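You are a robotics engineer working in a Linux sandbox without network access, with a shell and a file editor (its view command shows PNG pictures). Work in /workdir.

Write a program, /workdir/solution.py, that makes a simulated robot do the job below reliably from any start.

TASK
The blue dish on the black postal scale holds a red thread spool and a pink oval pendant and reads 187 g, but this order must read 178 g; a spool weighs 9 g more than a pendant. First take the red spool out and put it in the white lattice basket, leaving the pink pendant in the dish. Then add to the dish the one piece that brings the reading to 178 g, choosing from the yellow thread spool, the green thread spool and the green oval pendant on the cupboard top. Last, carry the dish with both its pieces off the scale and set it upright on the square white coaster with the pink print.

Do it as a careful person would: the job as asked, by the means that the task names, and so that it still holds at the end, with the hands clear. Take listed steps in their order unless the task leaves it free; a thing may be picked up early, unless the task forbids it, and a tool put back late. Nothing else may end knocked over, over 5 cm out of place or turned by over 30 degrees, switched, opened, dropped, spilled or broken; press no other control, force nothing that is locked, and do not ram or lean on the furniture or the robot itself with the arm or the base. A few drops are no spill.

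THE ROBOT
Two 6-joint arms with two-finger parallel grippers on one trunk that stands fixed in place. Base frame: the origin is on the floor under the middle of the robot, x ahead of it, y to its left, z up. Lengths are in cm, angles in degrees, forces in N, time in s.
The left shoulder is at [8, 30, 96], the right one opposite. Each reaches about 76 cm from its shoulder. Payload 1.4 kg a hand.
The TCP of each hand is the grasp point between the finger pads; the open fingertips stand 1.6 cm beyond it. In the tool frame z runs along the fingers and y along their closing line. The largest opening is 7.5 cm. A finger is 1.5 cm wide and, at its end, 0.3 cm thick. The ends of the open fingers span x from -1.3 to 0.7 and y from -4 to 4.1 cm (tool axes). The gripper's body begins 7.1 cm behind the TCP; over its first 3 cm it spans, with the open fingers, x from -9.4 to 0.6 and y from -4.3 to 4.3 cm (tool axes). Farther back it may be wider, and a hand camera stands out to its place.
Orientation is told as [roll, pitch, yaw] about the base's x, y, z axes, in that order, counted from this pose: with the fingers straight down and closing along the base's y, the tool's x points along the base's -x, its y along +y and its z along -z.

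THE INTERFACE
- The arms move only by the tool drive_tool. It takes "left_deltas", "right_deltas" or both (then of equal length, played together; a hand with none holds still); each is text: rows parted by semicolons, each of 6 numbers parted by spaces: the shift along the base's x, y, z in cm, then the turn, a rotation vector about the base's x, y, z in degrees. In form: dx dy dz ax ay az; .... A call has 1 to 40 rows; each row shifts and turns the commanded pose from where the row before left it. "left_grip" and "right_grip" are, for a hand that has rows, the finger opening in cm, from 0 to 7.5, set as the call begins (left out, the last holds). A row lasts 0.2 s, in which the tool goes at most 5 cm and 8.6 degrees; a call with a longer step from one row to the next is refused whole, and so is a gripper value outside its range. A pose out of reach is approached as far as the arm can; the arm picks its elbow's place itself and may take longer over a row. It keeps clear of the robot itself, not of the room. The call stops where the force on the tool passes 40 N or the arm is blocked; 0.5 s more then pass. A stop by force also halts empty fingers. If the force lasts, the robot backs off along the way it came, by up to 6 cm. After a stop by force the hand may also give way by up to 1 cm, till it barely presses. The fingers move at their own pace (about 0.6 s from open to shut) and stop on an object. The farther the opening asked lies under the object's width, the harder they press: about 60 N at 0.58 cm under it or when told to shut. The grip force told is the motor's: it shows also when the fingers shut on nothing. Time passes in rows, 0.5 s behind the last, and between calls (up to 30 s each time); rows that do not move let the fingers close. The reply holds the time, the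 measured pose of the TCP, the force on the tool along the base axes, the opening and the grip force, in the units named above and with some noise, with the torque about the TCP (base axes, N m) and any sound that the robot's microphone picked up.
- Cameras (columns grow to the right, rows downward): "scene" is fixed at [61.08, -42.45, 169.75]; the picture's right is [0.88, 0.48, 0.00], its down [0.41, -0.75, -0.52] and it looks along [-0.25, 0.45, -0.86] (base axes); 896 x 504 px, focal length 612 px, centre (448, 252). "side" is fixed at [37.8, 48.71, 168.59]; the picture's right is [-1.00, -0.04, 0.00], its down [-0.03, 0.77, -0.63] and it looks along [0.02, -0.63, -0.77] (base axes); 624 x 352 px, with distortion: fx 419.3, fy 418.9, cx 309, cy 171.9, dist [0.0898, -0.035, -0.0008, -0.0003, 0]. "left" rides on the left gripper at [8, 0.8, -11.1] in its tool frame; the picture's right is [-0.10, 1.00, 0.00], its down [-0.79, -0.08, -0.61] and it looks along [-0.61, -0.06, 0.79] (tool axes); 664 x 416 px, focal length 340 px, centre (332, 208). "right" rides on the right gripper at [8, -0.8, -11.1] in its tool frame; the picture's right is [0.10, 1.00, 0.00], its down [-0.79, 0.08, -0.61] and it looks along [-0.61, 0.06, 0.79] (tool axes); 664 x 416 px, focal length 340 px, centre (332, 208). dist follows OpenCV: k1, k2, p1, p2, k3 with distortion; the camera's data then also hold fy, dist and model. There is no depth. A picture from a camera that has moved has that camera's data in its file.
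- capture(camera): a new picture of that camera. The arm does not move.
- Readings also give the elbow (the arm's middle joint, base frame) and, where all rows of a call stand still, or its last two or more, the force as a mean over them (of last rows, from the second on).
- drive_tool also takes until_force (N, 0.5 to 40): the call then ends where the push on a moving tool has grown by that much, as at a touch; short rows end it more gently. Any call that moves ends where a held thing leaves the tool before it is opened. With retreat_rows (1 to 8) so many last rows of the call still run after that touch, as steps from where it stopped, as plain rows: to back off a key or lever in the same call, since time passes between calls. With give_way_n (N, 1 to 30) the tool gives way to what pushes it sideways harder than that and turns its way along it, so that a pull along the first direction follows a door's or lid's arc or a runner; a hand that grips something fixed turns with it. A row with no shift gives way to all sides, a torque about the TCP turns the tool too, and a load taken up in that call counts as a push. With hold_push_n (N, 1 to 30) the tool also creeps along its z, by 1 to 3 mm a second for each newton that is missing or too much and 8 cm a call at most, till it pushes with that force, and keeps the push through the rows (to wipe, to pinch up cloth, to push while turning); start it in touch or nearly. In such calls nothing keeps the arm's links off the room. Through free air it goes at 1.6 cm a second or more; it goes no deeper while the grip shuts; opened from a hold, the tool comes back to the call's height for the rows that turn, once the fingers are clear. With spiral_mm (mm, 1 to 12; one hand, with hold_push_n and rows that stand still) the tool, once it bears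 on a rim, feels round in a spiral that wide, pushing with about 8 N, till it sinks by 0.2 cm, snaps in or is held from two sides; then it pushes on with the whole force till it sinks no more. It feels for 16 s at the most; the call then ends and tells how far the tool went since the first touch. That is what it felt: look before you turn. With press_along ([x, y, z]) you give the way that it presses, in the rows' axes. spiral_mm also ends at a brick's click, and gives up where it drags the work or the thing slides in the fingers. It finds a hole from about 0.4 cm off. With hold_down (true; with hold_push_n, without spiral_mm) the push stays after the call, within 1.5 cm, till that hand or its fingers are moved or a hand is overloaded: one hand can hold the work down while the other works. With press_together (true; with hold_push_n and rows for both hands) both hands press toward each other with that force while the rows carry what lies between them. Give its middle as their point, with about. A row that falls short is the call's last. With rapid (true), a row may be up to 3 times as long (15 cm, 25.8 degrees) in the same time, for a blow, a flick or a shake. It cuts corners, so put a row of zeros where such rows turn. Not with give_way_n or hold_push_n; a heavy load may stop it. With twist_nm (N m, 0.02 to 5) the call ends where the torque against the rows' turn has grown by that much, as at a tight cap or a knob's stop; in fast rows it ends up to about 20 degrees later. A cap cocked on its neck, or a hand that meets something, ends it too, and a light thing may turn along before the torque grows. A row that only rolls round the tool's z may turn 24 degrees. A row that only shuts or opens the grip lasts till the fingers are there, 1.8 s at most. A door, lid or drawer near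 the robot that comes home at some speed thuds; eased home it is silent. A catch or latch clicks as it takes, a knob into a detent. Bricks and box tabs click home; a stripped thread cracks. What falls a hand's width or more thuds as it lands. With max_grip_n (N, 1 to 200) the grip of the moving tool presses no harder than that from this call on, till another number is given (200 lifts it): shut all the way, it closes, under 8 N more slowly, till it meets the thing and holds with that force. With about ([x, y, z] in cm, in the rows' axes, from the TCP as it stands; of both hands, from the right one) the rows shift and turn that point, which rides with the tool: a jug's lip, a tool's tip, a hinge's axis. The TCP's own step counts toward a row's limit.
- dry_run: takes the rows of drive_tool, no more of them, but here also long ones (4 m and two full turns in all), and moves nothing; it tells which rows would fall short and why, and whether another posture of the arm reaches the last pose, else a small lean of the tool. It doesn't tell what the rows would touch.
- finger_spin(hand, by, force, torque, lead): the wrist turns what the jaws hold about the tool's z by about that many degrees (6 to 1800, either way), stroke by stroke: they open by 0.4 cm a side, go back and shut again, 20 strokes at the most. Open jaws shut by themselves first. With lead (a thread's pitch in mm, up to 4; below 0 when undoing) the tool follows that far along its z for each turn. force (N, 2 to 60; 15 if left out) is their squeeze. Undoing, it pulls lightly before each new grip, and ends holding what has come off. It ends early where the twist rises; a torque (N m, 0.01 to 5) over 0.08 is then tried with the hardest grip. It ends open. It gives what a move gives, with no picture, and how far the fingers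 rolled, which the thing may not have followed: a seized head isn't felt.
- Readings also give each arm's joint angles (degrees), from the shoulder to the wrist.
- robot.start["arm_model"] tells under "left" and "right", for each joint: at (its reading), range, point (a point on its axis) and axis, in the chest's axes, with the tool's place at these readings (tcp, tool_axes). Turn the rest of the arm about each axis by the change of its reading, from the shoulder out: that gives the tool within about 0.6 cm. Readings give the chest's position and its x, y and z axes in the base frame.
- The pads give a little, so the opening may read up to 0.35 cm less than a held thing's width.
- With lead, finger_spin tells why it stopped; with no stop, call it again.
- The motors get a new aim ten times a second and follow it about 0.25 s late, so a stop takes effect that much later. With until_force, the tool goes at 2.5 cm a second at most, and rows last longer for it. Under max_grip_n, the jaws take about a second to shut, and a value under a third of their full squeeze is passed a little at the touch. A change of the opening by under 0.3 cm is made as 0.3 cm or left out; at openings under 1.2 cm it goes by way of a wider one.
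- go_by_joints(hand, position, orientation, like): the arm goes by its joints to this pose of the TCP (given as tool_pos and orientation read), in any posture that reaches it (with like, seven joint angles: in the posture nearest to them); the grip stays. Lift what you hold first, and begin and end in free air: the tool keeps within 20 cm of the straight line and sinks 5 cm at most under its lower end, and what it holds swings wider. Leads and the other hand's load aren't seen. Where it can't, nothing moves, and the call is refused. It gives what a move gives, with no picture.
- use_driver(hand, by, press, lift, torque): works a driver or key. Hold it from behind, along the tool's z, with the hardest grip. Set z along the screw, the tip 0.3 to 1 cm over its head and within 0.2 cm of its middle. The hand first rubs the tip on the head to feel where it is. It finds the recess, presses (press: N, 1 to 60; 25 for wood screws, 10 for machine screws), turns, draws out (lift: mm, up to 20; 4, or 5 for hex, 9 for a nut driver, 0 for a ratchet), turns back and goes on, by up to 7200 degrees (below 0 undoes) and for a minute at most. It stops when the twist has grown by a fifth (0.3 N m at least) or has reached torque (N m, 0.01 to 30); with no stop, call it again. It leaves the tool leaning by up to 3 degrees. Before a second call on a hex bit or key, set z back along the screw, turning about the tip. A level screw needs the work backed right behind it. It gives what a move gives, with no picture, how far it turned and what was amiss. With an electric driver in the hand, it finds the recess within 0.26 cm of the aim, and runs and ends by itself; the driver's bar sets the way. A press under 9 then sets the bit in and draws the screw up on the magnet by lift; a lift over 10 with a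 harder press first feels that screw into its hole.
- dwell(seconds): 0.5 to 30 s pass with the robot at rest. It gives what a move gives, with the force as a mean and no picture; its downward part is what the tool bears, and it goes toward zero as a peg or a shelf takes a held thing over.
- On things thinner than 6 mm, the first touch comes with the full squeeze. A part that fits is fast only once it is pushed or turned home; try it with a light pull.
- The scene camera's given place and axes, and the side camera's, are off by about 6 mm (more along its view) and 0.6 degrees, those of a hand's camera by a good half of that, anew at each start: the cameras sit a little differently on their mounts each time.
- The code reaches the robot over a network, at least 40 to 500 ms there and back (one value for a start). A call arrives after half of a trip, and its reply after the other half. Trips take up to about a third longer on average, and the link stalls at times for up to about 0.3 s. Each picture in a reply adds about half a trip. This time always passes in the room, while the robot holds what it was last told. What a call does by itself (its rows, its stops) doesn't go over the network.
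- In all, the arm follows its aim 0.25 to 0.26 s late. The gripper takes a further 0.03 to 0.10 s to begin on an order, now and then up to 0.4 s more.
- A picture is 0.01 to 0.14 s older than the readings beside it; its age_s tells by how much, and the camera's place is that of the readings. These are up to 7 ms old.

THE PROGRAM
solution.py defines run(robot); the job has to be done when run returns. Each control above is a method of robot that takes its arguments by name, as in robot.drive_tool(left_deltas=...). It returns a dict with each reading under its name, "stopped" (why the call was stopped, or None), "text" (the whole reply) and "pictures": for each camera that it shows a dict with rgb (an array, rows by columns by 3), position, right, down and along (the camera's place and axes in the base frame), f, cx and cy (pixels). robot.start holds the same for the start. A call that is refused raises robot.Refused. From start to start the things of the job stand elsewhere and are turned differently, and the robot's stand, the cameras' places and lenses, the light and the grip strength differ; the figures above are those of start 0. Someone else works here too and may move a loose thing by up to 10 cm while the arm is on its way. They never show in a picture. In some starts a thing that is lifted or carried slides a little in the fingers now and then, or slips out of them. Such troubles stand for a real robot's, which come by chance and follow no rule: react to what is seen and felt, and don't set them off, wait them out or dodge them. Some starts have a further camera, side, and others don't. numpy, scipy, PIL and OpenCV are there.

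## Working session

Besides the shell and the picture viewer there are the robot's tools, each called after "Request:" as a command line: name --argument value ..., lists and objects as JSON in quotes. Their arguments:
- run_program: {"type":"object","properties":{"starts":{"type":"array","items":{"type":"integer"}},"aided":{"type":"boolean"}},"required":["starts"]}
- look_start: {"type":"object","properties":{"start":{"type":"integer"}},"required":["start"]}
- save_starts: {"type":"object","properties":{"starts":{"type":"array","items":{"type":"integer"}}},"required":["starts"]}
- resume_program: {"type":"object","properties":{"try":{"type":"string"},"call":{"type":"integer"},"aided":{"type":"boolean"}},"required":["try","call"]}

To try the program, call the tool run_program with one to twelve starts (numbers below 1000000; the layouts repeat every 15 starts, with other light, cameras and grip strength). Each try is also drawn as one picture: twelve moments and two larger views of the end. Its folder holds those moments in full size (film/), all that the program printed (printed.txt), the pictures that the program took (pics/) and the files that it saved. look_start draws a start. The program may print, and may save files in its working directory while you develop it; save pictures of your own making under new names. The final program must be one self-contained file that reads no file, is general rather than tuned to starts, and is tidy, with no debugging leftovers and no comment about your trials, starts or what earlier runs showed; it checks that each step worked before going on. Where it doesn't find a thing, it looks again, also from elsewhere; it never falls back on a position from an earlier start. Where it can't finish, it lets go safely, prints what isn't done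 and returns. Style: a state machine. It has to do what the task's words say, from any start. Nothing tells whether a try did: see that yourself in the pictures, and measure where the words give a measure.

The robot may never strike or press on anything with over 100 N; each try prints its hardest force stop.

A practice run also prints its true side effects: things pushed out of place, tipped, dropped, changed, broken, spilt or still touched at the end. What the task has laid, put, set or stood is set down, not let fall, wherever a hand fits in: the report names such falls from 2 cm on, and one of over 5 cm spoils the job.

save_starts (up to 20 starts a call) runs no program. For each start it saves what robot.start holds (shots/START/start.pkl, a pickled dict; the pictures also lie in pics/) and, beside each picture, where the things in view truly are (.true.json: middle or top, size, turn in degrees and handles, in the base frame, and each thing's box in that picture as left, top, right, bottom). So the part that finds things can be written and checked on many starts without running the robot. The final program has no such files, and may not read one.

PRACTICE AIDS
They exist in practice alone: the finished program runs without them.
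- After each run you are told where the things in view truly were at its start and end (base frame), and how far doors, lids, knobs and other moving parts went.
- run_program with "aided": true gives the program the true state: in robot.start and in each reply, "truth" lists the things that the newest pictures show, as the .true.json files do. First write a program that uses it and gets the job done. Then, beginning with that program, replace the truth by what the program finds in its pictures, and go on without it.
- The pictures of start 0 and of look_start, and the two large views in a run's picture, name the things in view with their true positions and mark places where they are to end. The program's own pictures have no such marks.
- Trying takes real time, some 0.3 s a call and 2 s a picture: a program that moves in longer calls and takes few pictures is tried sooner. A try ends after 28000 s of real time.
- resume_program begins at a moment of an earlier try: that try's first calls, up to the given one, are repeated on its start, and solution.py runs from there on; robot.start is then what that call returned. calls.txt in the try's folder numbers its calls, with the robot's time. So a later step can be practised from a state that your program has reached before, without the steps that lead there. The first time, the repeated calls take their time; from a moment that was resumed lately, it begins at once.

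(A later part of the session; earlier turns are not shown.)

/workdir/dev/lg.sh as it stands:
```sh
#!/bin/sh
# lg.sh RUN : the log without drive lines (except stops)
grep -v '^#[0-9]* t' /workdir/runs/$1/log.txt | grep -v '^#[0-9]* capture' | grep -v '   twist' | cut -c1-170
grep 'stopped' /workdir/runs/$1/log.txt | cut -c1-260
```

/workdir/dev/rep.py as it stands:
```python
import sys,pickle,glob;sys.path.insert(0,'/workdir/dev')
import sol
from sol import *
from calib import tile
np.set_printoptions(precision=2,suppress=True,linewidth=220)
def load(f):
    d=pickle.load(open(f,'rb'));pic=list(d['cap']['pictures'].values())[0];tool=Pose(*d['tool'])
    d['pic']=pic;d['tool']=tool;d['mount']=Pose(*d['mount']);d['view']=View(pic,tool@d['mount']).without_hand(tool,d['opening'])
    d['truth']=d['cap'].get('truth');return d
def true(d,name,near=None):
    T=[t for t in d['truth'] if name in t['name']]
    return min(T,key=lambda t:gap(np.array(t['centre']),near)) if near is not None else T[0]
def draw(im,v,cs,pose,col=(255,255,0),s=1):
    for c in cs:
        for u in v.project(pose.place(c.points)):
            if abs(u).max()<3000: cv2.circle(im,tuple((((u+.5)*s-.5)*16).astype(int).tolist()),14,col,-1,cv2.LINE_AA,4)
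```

Request:
run_program --starts '[1,4,5,6,7,9]' --aided true

```text
start 1: the program ran to its end; ended at 169 s after 122 calls; force stops 0; side effects: none; picture: runs/007_start1/film.png
truly, at the start (base frame, cm): thread spool middle [57.2, -2.8, 89.3], turned -94.0 degrees; white basket middle [52.0, -21.0, 88.0], turned -90.0 degrees; green resin pendant middle [47.6, 13.5, 85.4], turned -34.0 degrees; blue bead dish middle [57.6, -1.0, 89.3], turned -90.0 degrees; pink inked coaster middle [65.6, 15.4, 85.2], turned -85.0 degrees; thread spool middle [46.0, 23.0, 87.1], turned -90.0 degrees; pink paper tape middle [52.8, -23.5, 86.0], turned -141.0 degrees; purple paper tape middle [50.8, -17.7, 86.8], turned -141.0 degrees; thread spool middle [64.0, 31.0, 87.1], turned -90.0 degrees; postal scale tare button middle [47.2, -6.5, 86.9], slid to -0.0 (shut 0.0, open 0.2); sponge middle [70.0, -25.0, 86.6]; desk lamp middle [63.9, -39.0, 107.8], turned -90.0 degrees; postal scale middle [55.8, -1.0, 85.9], turned -90.0 degrees; desk lamp switch middle [71.1, -43.7, 87.2], slid to -0.0 (shut 0.0, open 0.2); pink resin pendant middle [59.1, -0.7, 87.6], turned -87.0 degrees; tags drawer middle [81.2, 31.0, 87.4], slid to 0.0 (shut 0.0, open 11.0)
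truly, at the end (base frame, cm): thread spool middle [54.5, -19.9, 87.4], turned -124.0 degrees; white basket middle [52.1, -21.0, 88.0], turned -90.0 degrees; green resin pendant middle [64.7, 15.8, 86.6], turned -42.0 degrees; blue bead dish middle [65.6, 15.5, 87.9], turned -86.0 degrees; pink inked coaster middle [65.6, 15.4, 85.2], turned -85.0 degrees; thread spool middle [46.0, 23.0, 87.1], turned -90.0 degrees; purple paper tape middle [50.8, -17.7, 86.8], turned -141.0 degrees; pink paper tape middle [52.9, -23.5, 86.0], turned -141.0 degrees; postal scale tare button middle [47.2, -6.5, 86.9], slid to -0.0 (shut 0.0, open 0.2); postal scale middle [55.8, -1.0, 85.9], turned -90.0 degrees; thread spool middle [64.0, 31.0, 87.1], turned -90.0 degrees; desk lamp middle [63.9, -39.0, 107.8], turned -90.0 degrees; sponge middle [70.0, -25.0, 86.6]
truly, parts that move: postal scale tare button slides from 0 (shut) to 2 (open) mm: -0 at the start, -0 to -0 on the way, -0 at the end; desk lamp switch slides from 0 (shut) to 2 (open) mm: -0 at the start, -0 to -0 on the way, -0 at the end; tags drawer slides from 0 (shut) to 110 (open) mm: 0 at the start, 0 to 0 on the way, 0 at the end; charms drawer slides from 0 (shut) to 110 (open) mm: 0 at the start, 0 to 0 on the way, 0 at the end; middle craft cupboard door turns from 0 (shut) to 108 (open) degrees: 0 at the start, 0 to 0 on the way, 0 at the end; erasers drawer slides from 0 (shut) to 110 (open) mm: 0 at the start, 0 to 0 on the way, 0 at the end; tape drawer slides from 0 (shut) to 110 (open) mm: 0 at the start, 0 to 0 on the way, 0 at the end; clips drawer slides from 0 (shut) to 110 (open) mm: 0 at the start, 0 to 0 on the way, 0 at the end

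start 4: the program ran to its end; ended at 154 s after 128 calls; force stops 0; side effects: none; picture: runs/007_start4/film.png
truly, at the start (base frame, cm): thread spool middle [52.2, -7.8, 89.3], turned -94.0 degrees; white basket middle [47.0, -26.0, 88.0], turned -90.0 degrees; green resin pendant middle [37.2, 6.9, 85.4], turned -147.0 degrees; blue bead dish middle [52.6, -6.0, 89.3], turned -90.0 degrees; pink inked coaster middle [54.0, 16.4, 85.2], turned 171.0 degrees; thread spool middle [41.0, 18.0, 87.1], turned -90.0 degrees; purple paper tape middle [45.8, -22.7, 86.8], turned -141.0 degrees; pink paper tape middle [47.8, -28.5, 86.0], turned -141.0 degrees; thread spool middle [59.0, 26.0, 87.1], turned -90.0 degrees; postal scale tare button middle [42.2, -11.5, 86.9], slid to -0.0 (shut 0.0, open 0.2); postal scale middle [50.8, -6.0, 85.9], turned -90.0 degrees; pink resin pendant middle [54.1, -5.7, 87.6], turned -87.0 degrees; sponge middle [65.0, -30.0, 86.6]; resin lamp start key middle [61.8, 56.0, 94.0], slid to -0.0 (shut 0.0, open 0.2); tags drawer middle [76.2, 26.0, 87.4], slid to 0.0 (shut 0.0, open 11.0); desk lamp middle [58.9, -44.0, 107.8], turned -90.0 degrees
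truly, at the end (base frame, cm): thread spool middle [49.4, -24.8, 87.4], turned -123.0 degrees; white basket middle [47.6, -25.8, 88.0], turned -91.0 degrees; green resin pendant middle [52.8, 15.9, 86.5], turned -169.0 degrees; blue bead dish middle [54.2, 16.4, 87.9], turned -89.0 degrees; pink inked coaster middle [54.0, 16.4, 85.2], turned 171.0 degrees; purple paper tape middle [46.2, -22.3, 86.8], turned -141.0 degrees; postal scale tare button middle [42.2, -11.5, 86.9], slid to -0.0 (shut 0.0, open 0.2); pink paper tape middle [48.3, -28.5, 86.0], turned -142.0 degrees; thread spool middle [41.0, 18.0, 87.1], turned -90.0 degrees; postal scale middle [50.8, -6.0, 85.9], turned -90.0 degrees; thread spool middle [59.0, 26.0, 87.1], turned -90.0 degrees; pink resin pendant middle [55.8, 16.8, 86.1], turned -84.0 degrees; sponge middle [65.0, -30.0, 86.6]; desk lamp middle [58.9, -44.0, 107.8], turned -90.0 degrees; resin lamp start key middle [61.8, 56.0, 94.0], slid to -0.0 (shut 0.0, open 0.2)
truly, parts that move: postal scale tare button slides from 0 (shut) to 2 (open) mm: -0 at the start, -0 to -0 on the way, -0 at the end; resin lamp start key slides from 0 (shut) to 2 (open) mm: -0 at the start, -0 to -0 on the way, -0 at the end; tags drawer slides from 0 (shut) to 110 (open) mm: 0 at the start, 0 to 0 on the way, 0 at the end; thread drawer slides from 0 (shut) to 110 (open) mm: 0 at the start, 0 to 0 on the way, 0 at the end; charms drawer slides from 0 (shut) to 110 (open) mm: 0 at the start, 0 to 0 on the way, 0 at the end; clips drawer slides from 0 (shut) to 110 (open) mm: 0 at the start, 0 to 0 on the way, 0 at the end; glue remover spray trigger turns from 0 (shut) to 20 (open) degrees: -0 at the start, -0 to -0 on the way, -0 at the end; desk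 lamp switch slides from 0 (shut) to 2 (open) mm: -0 at the start, -0 to -0 on the way, -0 at the end

start 5: the program ran to its end; ended at 214 s after 137 calls; force stops 0; side effects: none; picture: runs/007_start5/film.png
truly, at the start (base frame, cm): thread spool middle [47.2, 2.2, 89.3], turned -94.0 degrees; white basket middle [42.0, -16.0, 88.0], turned -90.0 degrees; green resin pendant middle [33.4, 19.1, 85.4], turned -39.0 degrees; blue bead dish middle [47.6, 4.0, 89.3], turned -90.0 degrees; pink inked coaster middle [49.1, 20.5, 85.2], turned 94.0 degrees; thread spool middle [36.0, 28.0, 87.1], turned -90.0 degrees; thread spool middle [54.0, 36.0, 87.1], turned -90.0 degrees; pink paper tape middle [42.8, -18.5, 86.0], turned -141.0 degrees; purple paper tape middle [40.8, -12.7, 86.8], turned -141.0 degrees; postal scale middle [45.8, 4.0, 85.9], turned -90.0 degrees; pink resin pendant middle [49.1, 4.3, 87.6], turned -87.0 degrees; desk lamp middle [53.9, -34.0, 107.8], turned -90.0 degrees; postal scale tare button middle [37.2, -1.5, 86.9], slid to -0.0 (shut 0.0, open 0.2); sponge middle [60.0, -20.0, 86.6]; desk lamp switch middle [61.1, -38.7, 87.2], slid to -0.0 (shut 0.0, open 0.2); erasers drawer middle [71.2, 25.7, 87.4], slid to 0.0 (shut 0.0, open 11.0)
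truly, at the end (base frame, cm): thread spool middle [44.4, -14.6, 87.4], turned -137.0 degrees; white basket middle [42.1, -16.0, 88.0], turned -90.0 degrees; green resin pendant middle [48.4, 20.3, 86.5], turned -38.0 degrees; blue bead dish middle [49.2, 20.4, 87.9], turned -89.0 degrees; pink inked coaster middle [49.1, 20.5, 85.2], turned 94.0 degrees; thread spool middle [36.0, 28.0, 87.1], turned -90.0 degrees; pink paper tape middle [42.9, -18.5, 86.0], turned -141.0 degrees; purple paper tape middle [40.9, -12.7, 86.8], turned -141.0 degrees; postal scale tare button middle [37.2, -1.5, 86.9], slid to -0.0 (shut 0.0, open 0.2); thread spool middle [54.0, 36.0, 87.1], turned -90.0 degrees; pink resin pendant middle [50.9, 20.8, 86.1], turned -82.0 degrees; desk lamp middle [53.8, -33.8, 107.8], turned -91.0 degrees; sponge middle [60.0, -20.0, 86.6]; postal scale middle [45.8, 4.0, 85.9], turned -90.0 degrees; desk lamp switch middle [60.9, -38.6, 87.2], slid to -0.0 (shut 0.0, open 0.2); resin lamp start key middle [56.8, 66.0, 94.0], slid to -0.0 (shut 0.0, open 0.2)
truly, parts that move: postal scale tare button slides from 0 (shut) to 2 (open) mm: -0 at the start, -0 to -0 on the way, -0 at the end; desk lamp switch slides from 0 (shut) to 2 (open) mm: -0 at the start, -0 to -0 on the way, -0 at the end; erasers drawer slides from 0 (shut) to 110 (open) mm: 0 at the start, 0 to 0 on the way, 0 at the end; tags drawer slides from 0 (shut) to 110 (open) mm: 0 at the start, 0 to 0 on the way, 0 at the end; tape drawer slides from 0 (shut) to 110 (open) mm: 0 at the start, 0 to 0 on the way, 0 at the end; charms drawer slides from 0 (shut) to 110 (open) mm: 0 at the start, 0 to 0 on the way, 0 at the end; resin lamp start key slides from 0 (shut) to 2 (open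) mm: -0 at the start, -0 to -0 on the way, -0 at the end; glue remover spray trigger turns from 0 (shut) to 20 (open) degrees: -0 at the start, -0 to -0 on the way, -0 at the end

start 6: the program ran to its end; ended at 149 s after 127 calls; force stops 0; side effects: none; picture: runs/007_start6/film.png
truly, at the start (base frame, cm): thread spool middle [52.2, -2.8, 89.3], turned -94.0 degrees; white basket middle [47.0, -21.0, 88.0], turned -90.0 degrees; green resin pendant middle [41.1, 14.6, 85.4], turned 38.0 degrees; blue bead dish middle [52.6, -1.0, 89.3], turned -90.0 degrees; pink inked coaster middle [58.8, 17.2, 85.2], turned 98.0 degrees; thread spool middle [41.0, 23.0, 87.1], turned -90.0 degrees; pink paper tape middle [47.8, -23.5, 86.0], turned -141.0 degrees; thread spool middle [59.0, 31.0, 87.1], turned -90.0 degrees; purple paper tape middle [45.8, -17.7, 86.8], turned -141.0 degrees; postal scale tare button middle [42.2, -6.5, 86.9], slid to -0.0 (shut 0.0, open 0.2); postal scale middle [50.8, -1.0, 85.9], turned -90.0 degrees; pink resin pendant middle [54.1, -0.7, 87.6], turned -87.0 degrees; sponge middle [65.0, -25.0, 86.6]; desk lamp middle [58.9, -39.0, 107.8], turned -90.0 degrees; tags drawer middle [76.2, 31.0, 87.4], slid to 0.0 (shut 0.0, open 11.0); charms drawer middle [76.2, 31.0, 94.3], slid to 0.0 (shut 0.0, open 11.0)
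truly, at the end (base frame, cm): thread spool middle [48.0, -22.0, 88.9], turned -94.0 degrees; white basket middle [47.4, -20.9, 88.0], turned -90.0 degrees; green resin pendant middle [58.0, 17.6, 86.6], turned 29.0 degrees; blue bead dish middle [59.0, 17.3, 87.9], turned -91.0 degrees; pink inked coaster middle [58.8, 17.2, 85.2], turned 98.0 degrees; thread spool middle [41.0, 23.0, 87.1], turned -90.0 degrees; purple paper tape middle [46.2, -17.6, 86.8], turned -141.0 degrees; pink paper tape middle [48.3, -23.4, 86.0], turned -141.0 degrees; postal scale tare button middle [42.2, -6.5, 86.9], slid to -0.0 (shut 0.0, open 0.2); thread spool middle [59.0, 31.0, 87.1], turned -90.0 degrees; postal scale middle [50.8, -1.0, 85.9], turned -90.0 degrees; desk lamp middle [58.9, -39.0, 107.8], turned -90.0 degrees; sponge middle [65.0, -25.0, 86.6]; pink resin pendant middle [60.6, 17.7, 86.1], turned -86.0 degrees; resin lamp start key middle [61.8, 61.0, 94.0], slid to -0.0 (shut 0.0, open 0.2); desk lamp switch middle [66.1, -43.7, 87.2], slid to -0.0 (shut 0.0, open 0.2)
truly, parts that move: postal scale tare button slides from 0 (shut) to 2 (open) mm: -0 at the start, -0 to -0 on the way, -0 at the end; tags drawer slides from 0 (shut) to 110 (open) mm: 0 at the start, 0 to 0 on the way, 0 at the end; charms drawer slides from 0 (shut) to 110 (open) mm: 0 at the start, 0 to 0 on the way, 0 at the end; erasers drawer slides from 0 (shut) to 110 (open) mm: 0 at the start, 0 to 0 on the way, 0 at the end; tape drawer slides from 0 (shut) to 110 (open) mm: 0 at the start, 0 to 0 on the way, 0 at the end; resin lamp start key slides from 0 (shut) to 2 (open) mm: -0 at the start, -0 to -0 on the way, -0 at the end; desk lamp switch slides from 0 (shut) to 2 (open)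 mm: -0 at the start, -0 to -0 on the way, -0 at the end; glue remover spray trigger turns from 0 (shut) to 20 (open) degrees: -0 at the start, -0 to -0 on the way, -0 at the end

start 7: the program ran to its end; ended at 151 s after 122 calls; force stops 0; side effects: none; picture: runs/007_start7/film.png
truly, at the start (base frame, cm): thread spool middle [52.2, -7.8, 89.3], turned -94.0 degrees; white basket middle [47.0, -26.0, 88.0], turned -90.0 degrees; green resin pendant middle [50.9, 7.8, 85.4], turned -65.0 degrees; blue bead dish middle [52.6, -6.0, 89.3], turned -90.0 degrees; pink inked coaster middle [60.9, 15.5, 85.2], turned -121.0 degrees; thread spool middle [41.0, 18.0, 87.1], turned -90.0 degrees; purple paper tape middle [45.8, -22.7, 86.8], turned -141.0 degrees; pink paper tape middle [47.8, -28.5, 86.0], turned -141.0 degrees; thread spool middle [59.0, 26.0, 87.1], turned -90.0 degrees; postal scale tare button middle [42.2, -11.5, 86.9], slid to -0.0 (shut 0.0, open 0.2); postal scale middle [50.8, -6.0, 85.9], turned -90.0 degrees; pink resin pendant middle [54.1, -5.7, 87.6], turned -87.0 degrees; sponge middle [65.0, -30.0, 86.6]; desk lamp middle [58.9, -44.0, 107.8], turned -90.0 degrees; tags drawer middle [76.2, 26.0, 87.4], slid to 0.0 (shut 0.0, open 11.0); thread drawer middle [76.2, 36.3, 87.4], slid to 0.0 (shut 0.0, open 11.0)
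truly, at the end (base frame, cm): thread spool middle [49.7, -24.9, 87.4], turned -124.0 degrees; white basket middle [47.4, -26.0, 88.0], turned -90.0 degrees; green resin pendant middle [59.8, 14.7, 86.1], turned -54.0 degrees; blue bead dish middle [61.1, 15.6, 87.9], turned -92.0 degrees; pink inked coaster middle [60.9, 15.5, 85.2], turned -121.0 degrees; purple paper tape middle [46.2, -22.7, 86.8], turned -141.0 degrees; postal scale tare button middle [42.2, -11.5, 86.9], slid to -0.0 (shut 0.0, open 0.2); pink paper tape middle [48.2, -28.5, 86.0], turned -141.0 degrees; thread spool middle [41.0, 18.0, 87.1], turned -90.0 degrees; postal scale middle [50.8, -6.0, 85.9], turned -90.0 degrees; thread spool middle [59.0, 26.0, 87.1], turned -90.0 degrees; sponge middle [65.0, -30.0, 86.6]; desk lamp middle [58.9, -44.0, 107.8], turned -90.0 degrees; pink resin pendant middle [62.7, 15.9, 86.1], turned -87.0 degrees
truly, parts that move: postal scale tare button slides from 0 (shut) to 2 (open) mm: -0 at the start, -0 to -0 on the way, -0 at the end; tags drawer slides from 0 (shut) to 110 (open) mm: 0 at the start, 0 to 0 on the way, 0 at the end; thread drawer slides from 0 (shut) to 110 (open) mm: 0 at the start, 0 to 0 on the way, 0 at the end; charms drawer slides from 0 (shut) to 110 (open) mm: 0 at the start, 0 to 0 on the way, 0 at the end; clips drawer slides from 0 (shut) to 110 (open) mm: 0 at the start, 0 to 0 on the way, 0 at the end; glue remover spray trigger turns from 0 (shut) to 20 (open) degrees: -0 at the start, -0 to -0 on the way, -0 at the end; desk lamp switch slides from 0 (shut) to 2 (open) mm: -0 at the start, -0 to -0 on the way, -0 at the end; tape drawer slides from 0 (shut) to 110 (open) mm: 0 at the start, 0 to 0 on the way, 0 at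 the end

start 9: the program ran to its end; ended at 233 s after 173 calls; force stops 0; side effects: none; picture: runs/007_start9/film.png
truly, at the start (base frame, cm): thread spool middle [57.2, -7.8, 89.3], turned -94.0 degrees; white basket middle [52.0, -26.0, 88.0], turned -90.0 degrees; green resin pendant middle [50.3, 7.5, 85.4], turned 33.0 degrees; blue bead dish middle [57.6, -6.0, 89.3], turned -90.0 degrees; pink inked coaster middle [65.2, 15.9, 85.2], turned -25.0 degrees; pink paper tape middle [52.8, -28.5, 86.0], turned -141.0 degrees; purple paper tape middle [50.8, -22.7, 86.8], turned -141.0 degrees; thread spool middle [46.0, 18.0, 87.1], turned -90.0 degrees; postal scale tare button middle [47.2, -11.5, 86.9], slid to -0.0 (shut 0.0, open 0.2); thread spool middle [64.0, 26.0, 87.1], turned -90.0 degrees; postal scale middle [55.8, -6.0, 85.9], turned -90.0 degrees; sponge middle [70.0, -30.0, 86.6]; pink resin pendant middle [59.1, -5.7, 87.6], turned -87.0 degrees; desk lamp middle [63.9, -44.0, 107.8], turned -90.0 degrees; desk lamp switch middle [71.1, -48.7, 87.2], slid to -0.0 (shut 0.0, open 0.2); resin lamp start key middle [66.8, 56.0, 94.0], slid to -0.0 (shut 0.0, open 0.2)
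truly, at the end (base frame, cm): thread spool middle [53.9, -24.9, 87.4], turned -123.0 degrees; white basket middle [52.0, -26.3, 88.0], turned -90.0 degrees; green resin pendant middle [64.1, 15.8, 86.6], turned -5.0 degrees; blue bead dish middle [64.6, 16.0, 87.9], turned -88.0 degrees; pink inked coaster middle [65.2, 15.9, 85.2], turned -26.0 degrees; purple paper tape middle [50.4, -23.0, 86.8], turned -142.0 degrees; postal scale tare button middle [47.2, -11.5, 86.9], slid to -0.0 (shut 0.0, open 0.2); pink paper tape middle [52.6, -29.2, 86.0], turned -140.0 degrees; thread spool middle [46.0, 18.0, 87.1], turned -90.0 degrees; postal scale middle [55.8, -6.0, 85.9], turned -90.0 degrees; thread spool middle [64.0, 26.0, 87.1], turned -90.0 degrees
truly, parts that move: postal scale tare button slides from 0 (shut) to 2 (open) mm: -0 at the start, -0 to -0 on the way, -0 at the end; desk lamp switch slides from 0 (shut) to 2 (open) mm: -0 at the start, -0 to -0 on the way, -0 at the end; resin lamp start key slides from 0 (shut) to 2 (open) mm: -0 at the start, -0 to -0 on the way, -0 at the end; tags drawer slides from 0 (shut) to 110 (open) mm: 0 at the start, 0 to 0 on the way, 0 at the end; thread drawer slides from 0 (shut) to 110 (open) mm: 0 at the start, 0 to 0 on the way, 0 at the end; resin lamp drawer slides from 0 (shut) to 105 (open) mm: 0 at the start, 0 to 0 on the way, 0 at the end; charms drawer slides from 0 (shut) to 110 (open) mm: 0 at the start, 0 to 0 on the way, 0 at the end; clips drawer slides from 0 (shut) to 110 (open) mm: 0 at the start, 0 to 0 on the way, 0 at the end
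APPROACH: the right arm doesn't reach there
```

```bash
cd /workdir; dev/lg.sh 007_start6 | awk '/== check the red/{c++} c==1' ; echo; dev/lg.sh 007_start9 | awk '/== choose the green/{exit} {print}'
```

```text
== check the red spool in the basket cpu 1.0
   fit basket [ 46.89 -20.74  85.14] lean 0.4 share 1.00 shown 0.95 err [-0.11  0.24  0.14] true tilt 0
   fit purple tape [ 45.73 -17.61  85.28] lean 0.4 share 1.00 shown 1.00 err [-0.07  0.1  -0.02] true tilt 0
   NOFIT pink tape 4 [ 47.66 -23.37  85.3 ] share 0.33 shown 1.00
== search the red spool in the basket cpu 1.2
   fit red spool [52.05 -2.73 87.19] lean 0.4 share 0.88 shown 0.71 err [-0.15  0.05  0.04] true tilt 0
== approach the red spool in the basket cpu 1.3
   plan grasp [51.82 -3.14 91.3 ] heading 61 az 30 lean 28
   fit dish [52.72 -0.79 86.71] lean 1.1 share 0.92 shown 0.92 err [ 0.1   0.17 -0.04] true tilt 0
   fit red spool [52.12 -2.82 87.17] lean 1.1 share 0.92 shown 0.82 err [-0.04 -0.04  0.02] true tilt 0
   plan grasp [51.69 -3.08 91.25] heading 31 az 31 lean 32
== approach the red spool in the basket cpu 1.4
   plan grasp [51.69 -3.08 91.25] heading 31 az 31 lean 32
   fit dish [52.6  -0.79 86.9 ] lean 0.2 share 0.91 shown 0.91 err [0.   0.22 0.15] true tilt 0
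   fit red spool [52.13 -2.69 87.19] lean 0.4 share 0.89 shown 0.75 err [-0.05  0.11  0.04] true tilt 0
   plan grasp [51.7  -2.95 91.26] heading 31 az 31 lean 32
== take the red spool in the basket cpu 1.6
   lowered, off [-0.15 -0.06 -0.78] 1.1deg
   fit dish [52.57 -0.98 86.92] lean 0.5 share 0.92 shown 0.84 err [-0.01  0.02  0.17] true tilt 0
   fit red spool [52.12 -2.88 87.22] lean 0.3 share 0.80 shown 0.70 err [-0.09 -0.08  0.07] true tilt 0
   lowered, off [-0.13  0.05  0.1 ] 0.4deg
   fit dish [52.8  -1.01 86.79] lean 0.3 share 0.85 shown 0.72 err [0.19 0.   0.04] true tilt 0
   fit red spool [52.16 -3.03 87.26] lean 0.7 share 0.79 shown 0.58 err [-0.06 -0.25  0.11] true tilt 0
   fit red spool [51.95 -2.82 89.65] lean 0.2 share 0.70 shown 0.84 err [-0.04 -0.13 -0.  ] true tilt 0
== carry the red spool in the basket cpu 1.8
   plan release [ 46.84 -22.24  89.44] heading 21 az 11 lean 31 held [ 1.66 -0.01  3.84] [ 9.78 30.33 33.8 ] foot [ 0.49 -1.2   0.3 ]
   fit red spool [ 46.85 -21.11  93.21] lean 0.2 share 0.75 shown 0.84 err [-0.06 -0.11 -0.14] true tilt 0
   fit basket [ 46.81 -21.07  85.01] lean 0.8 share 1.00 shown 0.73 err [-0.15 -0.06  0.01] true tilt 0
   fit purple tape [ 45.83 -17.86  85.3 ] lean 0.2 share 0.67 shown 1.00 err [ 0.04 -0.16 -0.  ] true tilt 0
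   plan release [ 46.94 -22.47  89.43] heading 21 az 10 lean 31 held [ 1.63 -0.    3.84] [ 9.56 29.94 33.85] foot [ 0.49 -1.2   0.3 ]
== set_down the red spool in the basket cpu 2.6
   lowered, off [ 0.08 -0.02 -0.21] 0.2deg
   fit red spool [ 47.19 -21.43  90.8 ] lean 0.3 share 0.74 shown 0.85 err [-0.02 -0.02 -0.15] true tilt 1
   fit basket [ 46.95 -20.95  84.95] lean 0.2 share 1.00 shown 0.85 err [-0.06  0.06 -0.05] true tilt 0
   fit purple tape [ 45.77 -17.75  85.3 ] lean 0.2 share 0.61 shown 1.00 err [-0.03 -0.05 -0.  ] true tilt 0
   plan release [ 46.94 -22.43  89.43] heading 31 az 10 lean 31 held [ 1.6  -0.    3.85] [ 9.46 29.63 33.87] foot [ 0.5 -1.2  0.3]
   lowered, off [-0.02 -0.1  -0.14] 0.2deg
   lowered, off [0.46 0.1  1.3 ] 1.1deg

== survey the red spool in the basket cpu 0.4
   fit scale [54.9  -6.42 84.12] lean 1.2 share 0.85 shown 1.00 err [-0.9  -0.4  -0.88] true tilt 0
   fit coaster [64.53 15.82 84.53] lean 0.1 share 1.00 shown 1.00 err [-0.67 -0.08 -0.47] true tilt 0
   fit basket [ 51.3  -23.95  85.91] lean 0.1 share 0.98 shown 1.00 err [-0.7   2.06  0.91] true tilt 0
   fit dish [56.84 -5.41 86.73] lean 0.2 share 0.97 shown 1.00 err [-0.76  0.58 -0.02] true tilt 0
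== choose the red spool in the basket cpu 1.0
== check the red spool in the basket cpu 1.0
   fit basket [ 52.57 -26.14  85.58] lean 4.2 share 0.93 shown 0.95 err [ 0.36 -0.12  0.57] true tilt 0
   fit purple tape [ 50.56 -22.91  85.29] lean 0.0 share 0.72 shown 1.00 err [-0.24 -0.21 -0.01] true tilt 0
   fit pink tape [ 52.68 -28.65  85.3 ] lean 0.3 share 0.83 shown 1.00 err [-0.12 -0.15  0.05] true tilt 0
== search the red spool in the basket cpu 1.1
   fit red spool [57.34 -7.11 87.13] lean 1.0 share 0.80 shown 1.00 err [ 0.11  0.7  -0.02] true tilt 0
== approach the red spool in the basket cpu 1.2
   plan grasp [56.88 -7.31 91.21] heading 24 az 24 lean 32
   fit dish [57.52 -5.73 87.23] lean 1.4 share 0.94 shown 0.92 err [-0.05  0.33  0.48] true tilt 0
   fit red spool [57.16 -7.35 87.2 ] lean 0.6 share 0.81 shown 0.79 err [-0.06  0.44  0.05] true tilt 0
   plan grasp [56.69 -7.56 91.27] heading 24 az 24 lean 32
== take the red spool in the basket cpu 1.4
   lowered, off [-0.01 -0.03 -1.18] 1.3deg
   fit dish [57.68 -5.53 86.86] lean 0.1 share 0.91 shown 0.82 err [0.08 0.48 0.11] true tilt 0
   fit red spool [57.13 -7.38 87.23] lean 0.9 share 0.78 shown 0.70 err [-0.09  0.39  0.08] true tilt 0
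   lowered, off [0.01 0.01 0.72] 0.6deg
   fit dish [57.6  -5.46 86.74] lean 0.1 share 0.87 shown 0.79 err [ 0.    0.54 -0.01] true tilt 0
   fit red spool [57.13 -7.27 87.19] lean 1.5 share 0.70 shown 0.63 err [-0.11  0.49  0.04] true tilt 0
== approach the red spool in the basket cpu 1.6
   plan grasp [56.67 -7.48 91.27] heading 24 az 24 lean 32
   fit dish [57.49 -5.34 86.73] lean 0.2 share 0.93 shown 0.90 err [-0.1   0.66 -0.02] true tilt 0
   fit red spool [57.07 -7.2  87.2 ] lean 0.6 share 0.84 shown 0.80 err [-0.15  0.59  0.05] true tilt 0
   plan grasp [56.61 -7.41 91.28] heading 24 az 24 lean 32
== take the red spool in the basket cpu 1.8
   lowered, off [-0.11 -0.04  0.1 ] 1.1deg
   fit dish [57.57 -5.29 86.88] lean 0.2 share 0.94 shown 0.87 err [-0.04  0.71  0.13] true tilt 0
   fit red spool [57.03 -7.14 87.2 ] lean 0.5 share 0.77 shown 0.79 err [-0.17  0.64  0.05] true tilt 0
   lowered, off [ 0.05 -0.   -0.26] 0.3deg
   fit dish [57.65 -5.05 86.69] lean 0.4 share 0.90 shown 0.69 err [ 0.04  0.95 -0.06] true tilt 0
   fit red spool [57.02 -7.08 87.25] lean 1.1 share 0.79 shown 0.58 err [-0.21  0.69  0.1 ] true tilt 0
   fit red spool [56.92 -7.23 89.7 ] lean 0.1 share 0.67 shown 0.79 err [-0.07  0.77 -0.05] true tilt 1
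== carry the red spool in the basket cpu 2.0
   plan release [ 53.53 -25.28  89.15] heading 4 az 6 lean 31 held [1.56 0.02 3.55] [ 5.74 30.95 20.11] foot [2.38 0.85 0.3 ]
   fit red spool [ 53.02 -25.63  93.38] lean 0.2 share 0.76 shown 0.79 err [ 0.11  0.08 -0.07] true tilt 0
   fit basket [ 51.79 -25.85  85.07] lean 0.7 share 0.98 shown 0.57 err [-0.17  0.14  0.07] true tilt 0
   fit purple tape [ 50.84 -22.68  85.29] lean 0.0 share 1.00 shown 0.56 err [ 0.04  0.02 -0.01] true tilt 0
   fit pink tape [ 52.82 -28.43  85.29] lean 0.0 share 1.00 shown 0.50 err [0.02 0.07 0.04] true tilt 0
   plan release [ 53.81 -24.86  89.13] heading -6 az 6 lean 31 held [1.52 0.01 3.56] [ 5.67 30.65 20.12] foot [2.4  0.99 0.3 ]
== set_down the red spool in the basket cpu 3.1
   lowered, off [-0.04 -0.01 -0.22] 0.3deg
   fit red spool [ 53.38 -25.33  90.76] lean 0.2 share 0.79 shown 0.78 err [ 0.19  0.17 -0.19] true tilt 1
   fit basket [ 51.8  -25.77  84.98] lean 1.2 share 0.87 shown 0.91 err [-0.26  0.22 -0.02] true tilt 0
   fit purple tape [ 50.61 -22.61  85.29] lean 0.1 share 0.81 shown 0.72 err [-0.19  0.09 -0.01] true tilt 0
   fit pink tape [ 52.56 -28.33  85.3 ] lean 1.0 share 0.89 shown 1.00 err [-0.22  0.18  0.05] true tilt 0
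   plan release [ 53.46 -24.85  89.14] heading -6 az 6 lean 31 held [1.51 0.   3.57] [ 5.69 30.43 20.12] foot [2.39 0.92 0.3 ]
   lowered, off [ 0.01 -0.14  0.02] 0.2deg
   lowered, off [0.33 0.25 0.01] 0.2deg
== check the red spool in the basket cpu 3.7
   fit basket [ 51.7  -26.2   84.59] lean 0.7 share 0.98 shown 0.98 err [-0.33  0.08 -0.41] true tilt 0
```

View /workdir/runs/007_start5/film.png

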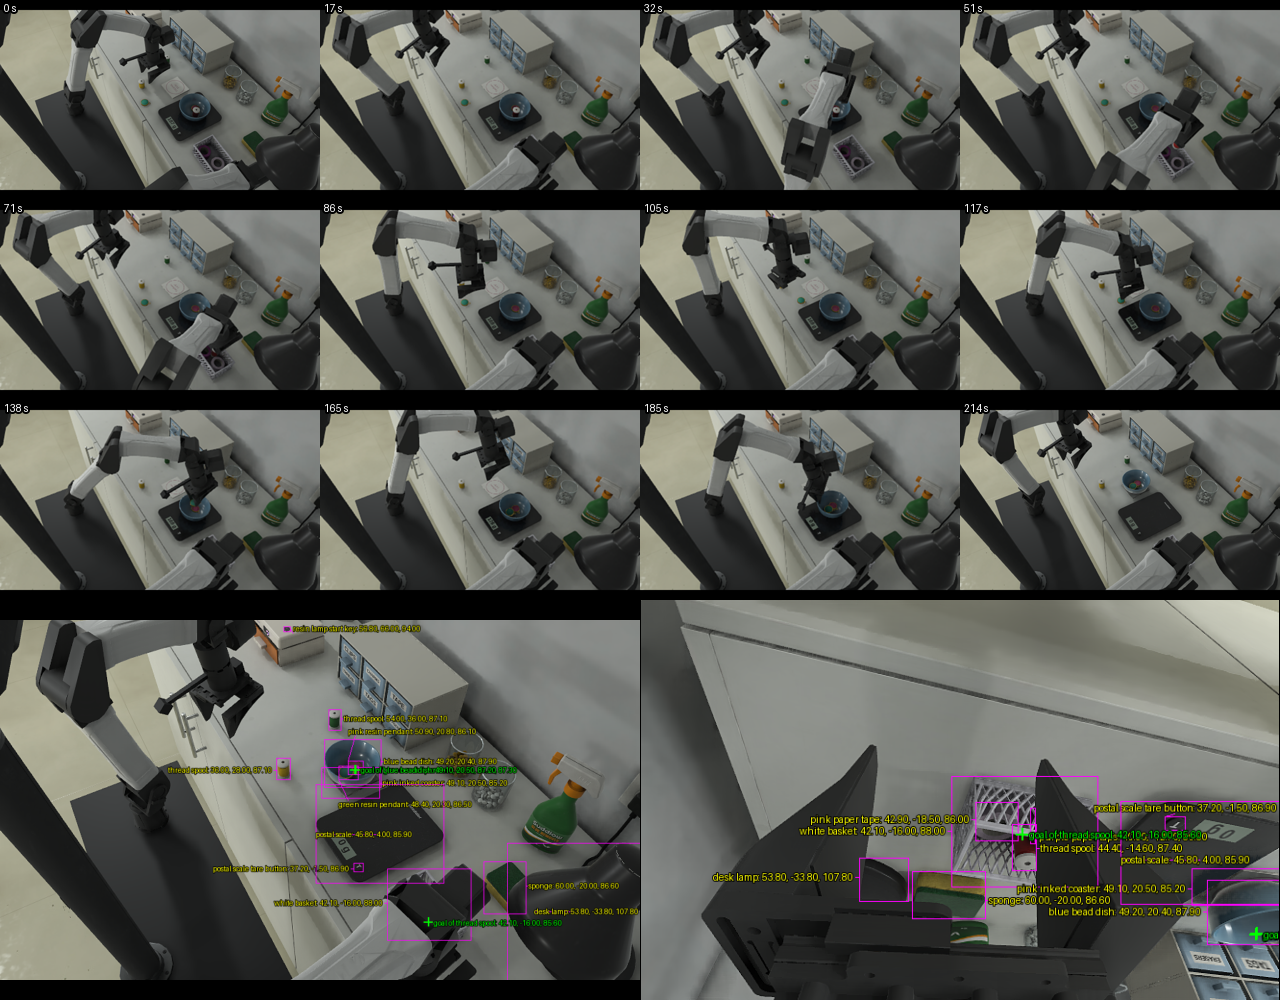

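```bash
cd /workdir/dev; cat > t_tmp.py <<'E'
from rep import *
for f in sorted(glob.glob('../runs/007_start5/v*.pkl')):
    d=pickle.load(open(f,'rb'));T=[t for t in d['cap']['truth'] if 'desk lamp' in t['name']]
    print(f[-14:],d['state'],[(t['name'][9:],t['centre']) for t in T])
s=pickle.load(open('../shots/5/start.pkl','rb'));print(s['right_tool_pos'],s['right_joint angles'],s['right_elbow'],s['arm_model']['right']['point'])
import json;print([t for t in json.load(open(glob.glob('../shots/5/pics/*scene.true.json')[0])) if 'desk lamp' in str(t)])
E
python t_tmp.py; head -30 ../runs/007_start5/log.txt | cut -c1-160; ls ../runs/007_start5/film ../runs/007_start5/pics | head -30
```

```text
v003_right.pkl check [('', [53.8, -33.8, 107.8]), (' switch', [60.9, -38.6, 87.2])]
/v004_left.pkl search [('', [53.8, -33.8, 107.8])]
v005_right.pkl approach []
v006_right.pkl take []
v007_right.pkl take []
v008_right.pkl take []
v009_right.pkl carry [('', [53.8, -33.8, 107.8])]
v010_right.pkl set_down [('', [53.8, -33.8, 107.8]), (' switch', [60.9, -38.6, 87.2])]
v011_right.pkl check [('', [53.8, -33.8, 107.8]), (' switch', [60.9, -38.6, 87.2])]
/v012_left.pkl check [('', [53.8, -33.8, 107.8])]
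/v013_left.pkl search [('', [53.8, -33.8, 107.8]), (' switch', [60.9, -38.6, 87.2])]
/v014_left.pkl approach [('', [53.8, -33.8, 107.8]), (' switch', [60.9, -38.6, 87.2])]
/v015_left.pkl take [('', [53.8, -33.8, 107.8]), (' switch', [60.9, -38.6, 87.2])]
/v016_left.pkl approach [('', [53.8, -33.8, 107.8])]
/v017_left.pkl take [('', [53.8, -33.8, 107.8])]
/v018_left.pkl take [('', [53.8, -33.8, 107.8])]
/v019_left.pkl take [('', [53.8, -33.8, 107.8])]
/v020_left.pkl carry []
/v021_left.pkl set_down [('', [53.8, -33.8, 107.8])]
/v022_left.pkl check [('', [53.8, -33.8, 107.8])]
/v023_left.pkl check []
/v024_left.pkl approach [('', [53.8, -33.8, 107.8])]
/v025_left.pkl take [('', [53.8, -33.8, 107.8])]
/v026_left.pkl take []
/v027_left.pkl take [('', [53.8, -33.8, 107.8])]
/v028_left.pkl carry []
/v029_left.pkl set_down []
/v030_left.pkl check []
[30.56, -29.98, 88.44] [-0.2, 7.9, 0.0, 118.4, 53.7, 89.5, -0.3] [11.6, -29.98, 122.09] [[6.0, -30.0, -4.09], [8.0, -30.01, 0.0], [8.0, -30.01, 0.0], [11.65, -30.02, 26.15], [34.94, -30.11, 16.48], [38.89, -30.13, 9.08], [34.94, -30.08, 5.55]]
[]
== survey the red spool in the basket cpu 0.3
#1 t1.2 r 2 d [-3.56 -0.02  1.5 ] 1deg -> [ 27.28 -29.92  89.98] F [5.1, -0.7, 0.3] w 7.49 0.1   
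#2 t3.2 r 6 d [0.   0.   8.02] 0deg -> [ 26.77 -29.96  97.63] F [-0.2, 0.2, -1.4] w 7.49 0.2   
#3 t4.7 r 3 d [-0.09  3.61  0.37] 13deg -> [ 26.87 -26.4   98.48] F [2.2, -1.3, 2.5] w 7.49 0.1 {'right_grip': 7.5}  
#4 t6.8 l 6 d [0.   0.   8.81] 0deg -> [39.27 30.17 97.5 ] F [-1.3, -0.1, -2.0] w 7.49 0.1   
#5 t9.0 l 7 d [-13.54   7.01   0.5 ] 22deg -> [25.92 37.18 98.45] F [4.6, 0.7, 3.4] w 7.49 0.0 {'left_grip': 7.5}  
#6 capture v001_scene
   fit scale [45.38  5.17 84.3 ] lean 0.6 share 0.90 shown 1.00 err [-0.41  1.16 -0.7 ] true tilt 0
   fit coaster [48.58 21.71 84.27] lean 0.1 share 1.00 shown 1.00 err [-0.52  1.21 -0.73] true tilt 0
   NOFIT basket 4 [23.83 46.83 85.98] share 0.47 shown 1.00
   fit dish [46.74  4.78 86.66] lean 0.8 share 1.00 shown 1.00 err [-0.87  0.75 -0.09] true tilt 0
#7 capture v002_side
   fit basket [ 41.58 -13.88  86.55] lean 0.4 share 1.00 shown 1.00 err [-0.41  2.11  1.55] true tilt 0
== choose the red spool in the basket cpu 1.1
== check the red spool in the basket cpu 1.1
#8 t13.5 r 8 d [13.2  11.71 -0.48] 14deg -> [ 40.21 -14.79  98.  ] F [3.7, 0.3, 2.3] w 7.49 0.0 {'right_grip': 7.5}  
#9 capture v003_right
   fit basket [ 41.95 -16.62  85.14] lean 2.3 share 0.98 shown 0.96 err [-0.   -0.5   0.14] true tilt 0
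   twist [ 1.64 -1.61  0.  ] rise -0.10
   fit purple tape [ 40.89 -12.98  85.3 ] lean 0.2 share 1.00 shown 1.00 err [ 0.09 -0.27 -0.  ] true tilt 0
   fit pink tape [ 43.06 -18.65  85.28] lean 0.3 share 1.00 shown 1.00 err [ 0.26 -0.15  0.03] true tilt 0
== search the red spool in the basket cpu 1.3
#10 t16.8 r 9 d [-13.58 -11.57   0.16] 13deg -> [ 26.87 -26.04  98.03] F [2.7, 1.6, 1.4] w 7.49 0.1 {'right_grip': 7.5}  
#11 t21.3 l 18 d [ 17.13 -34.07  -0.45] 55deg -> [43.06  3.32 98.27] F [-8.6, 7.4, -4.6] w 7.49 0.1 {'left_grip': 7.5}  
#12 capture v004_left
   fit red spool [46.87  3.29 87.05] lean 1.1 share 0.92 shown 1.00 err [-0.37  1.07 -0.1 ] true tilt 0
#13 t26.3 l 18 d [-17.36  33.9   -0.32] 55deg -> [25.83 37.07 97.74] F [1.7, -0.5, 0.6] w 7.49 0.1 {'left_grip': 7.5}  
== approach the red spool in the basket cpu 1.4
   plan grasp [46.48  2.97 91.12] heading 39 az 39 lean 32
#14 t30.1 r 15 d [17.55 27.33  0.07] 38deg -> [43.96  0.85 98.2 ] F [-4.6, -3.9, -2.4] w 4.19 0.0 {'right_grip': 4.2}  
../runs/007_start5/film:
00_0s.png
01_17s.png
02_32s.png
03_51s.png
04_71s.png
05_86s.png
06_105s.png
07_117s.png
08_138s.png
09_165s.png
10_185s.png
11_214s.png

../runs/007_start5/pics:
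000_left.json
000_left.png
000_right.json
000_right.png
000_scene.json
000_scene.png
000_side.json
000_side.png
007_scene.json
007_scene.png
008_side.json
008_side.png
010_right.json
010_right.png
014_left.json
```

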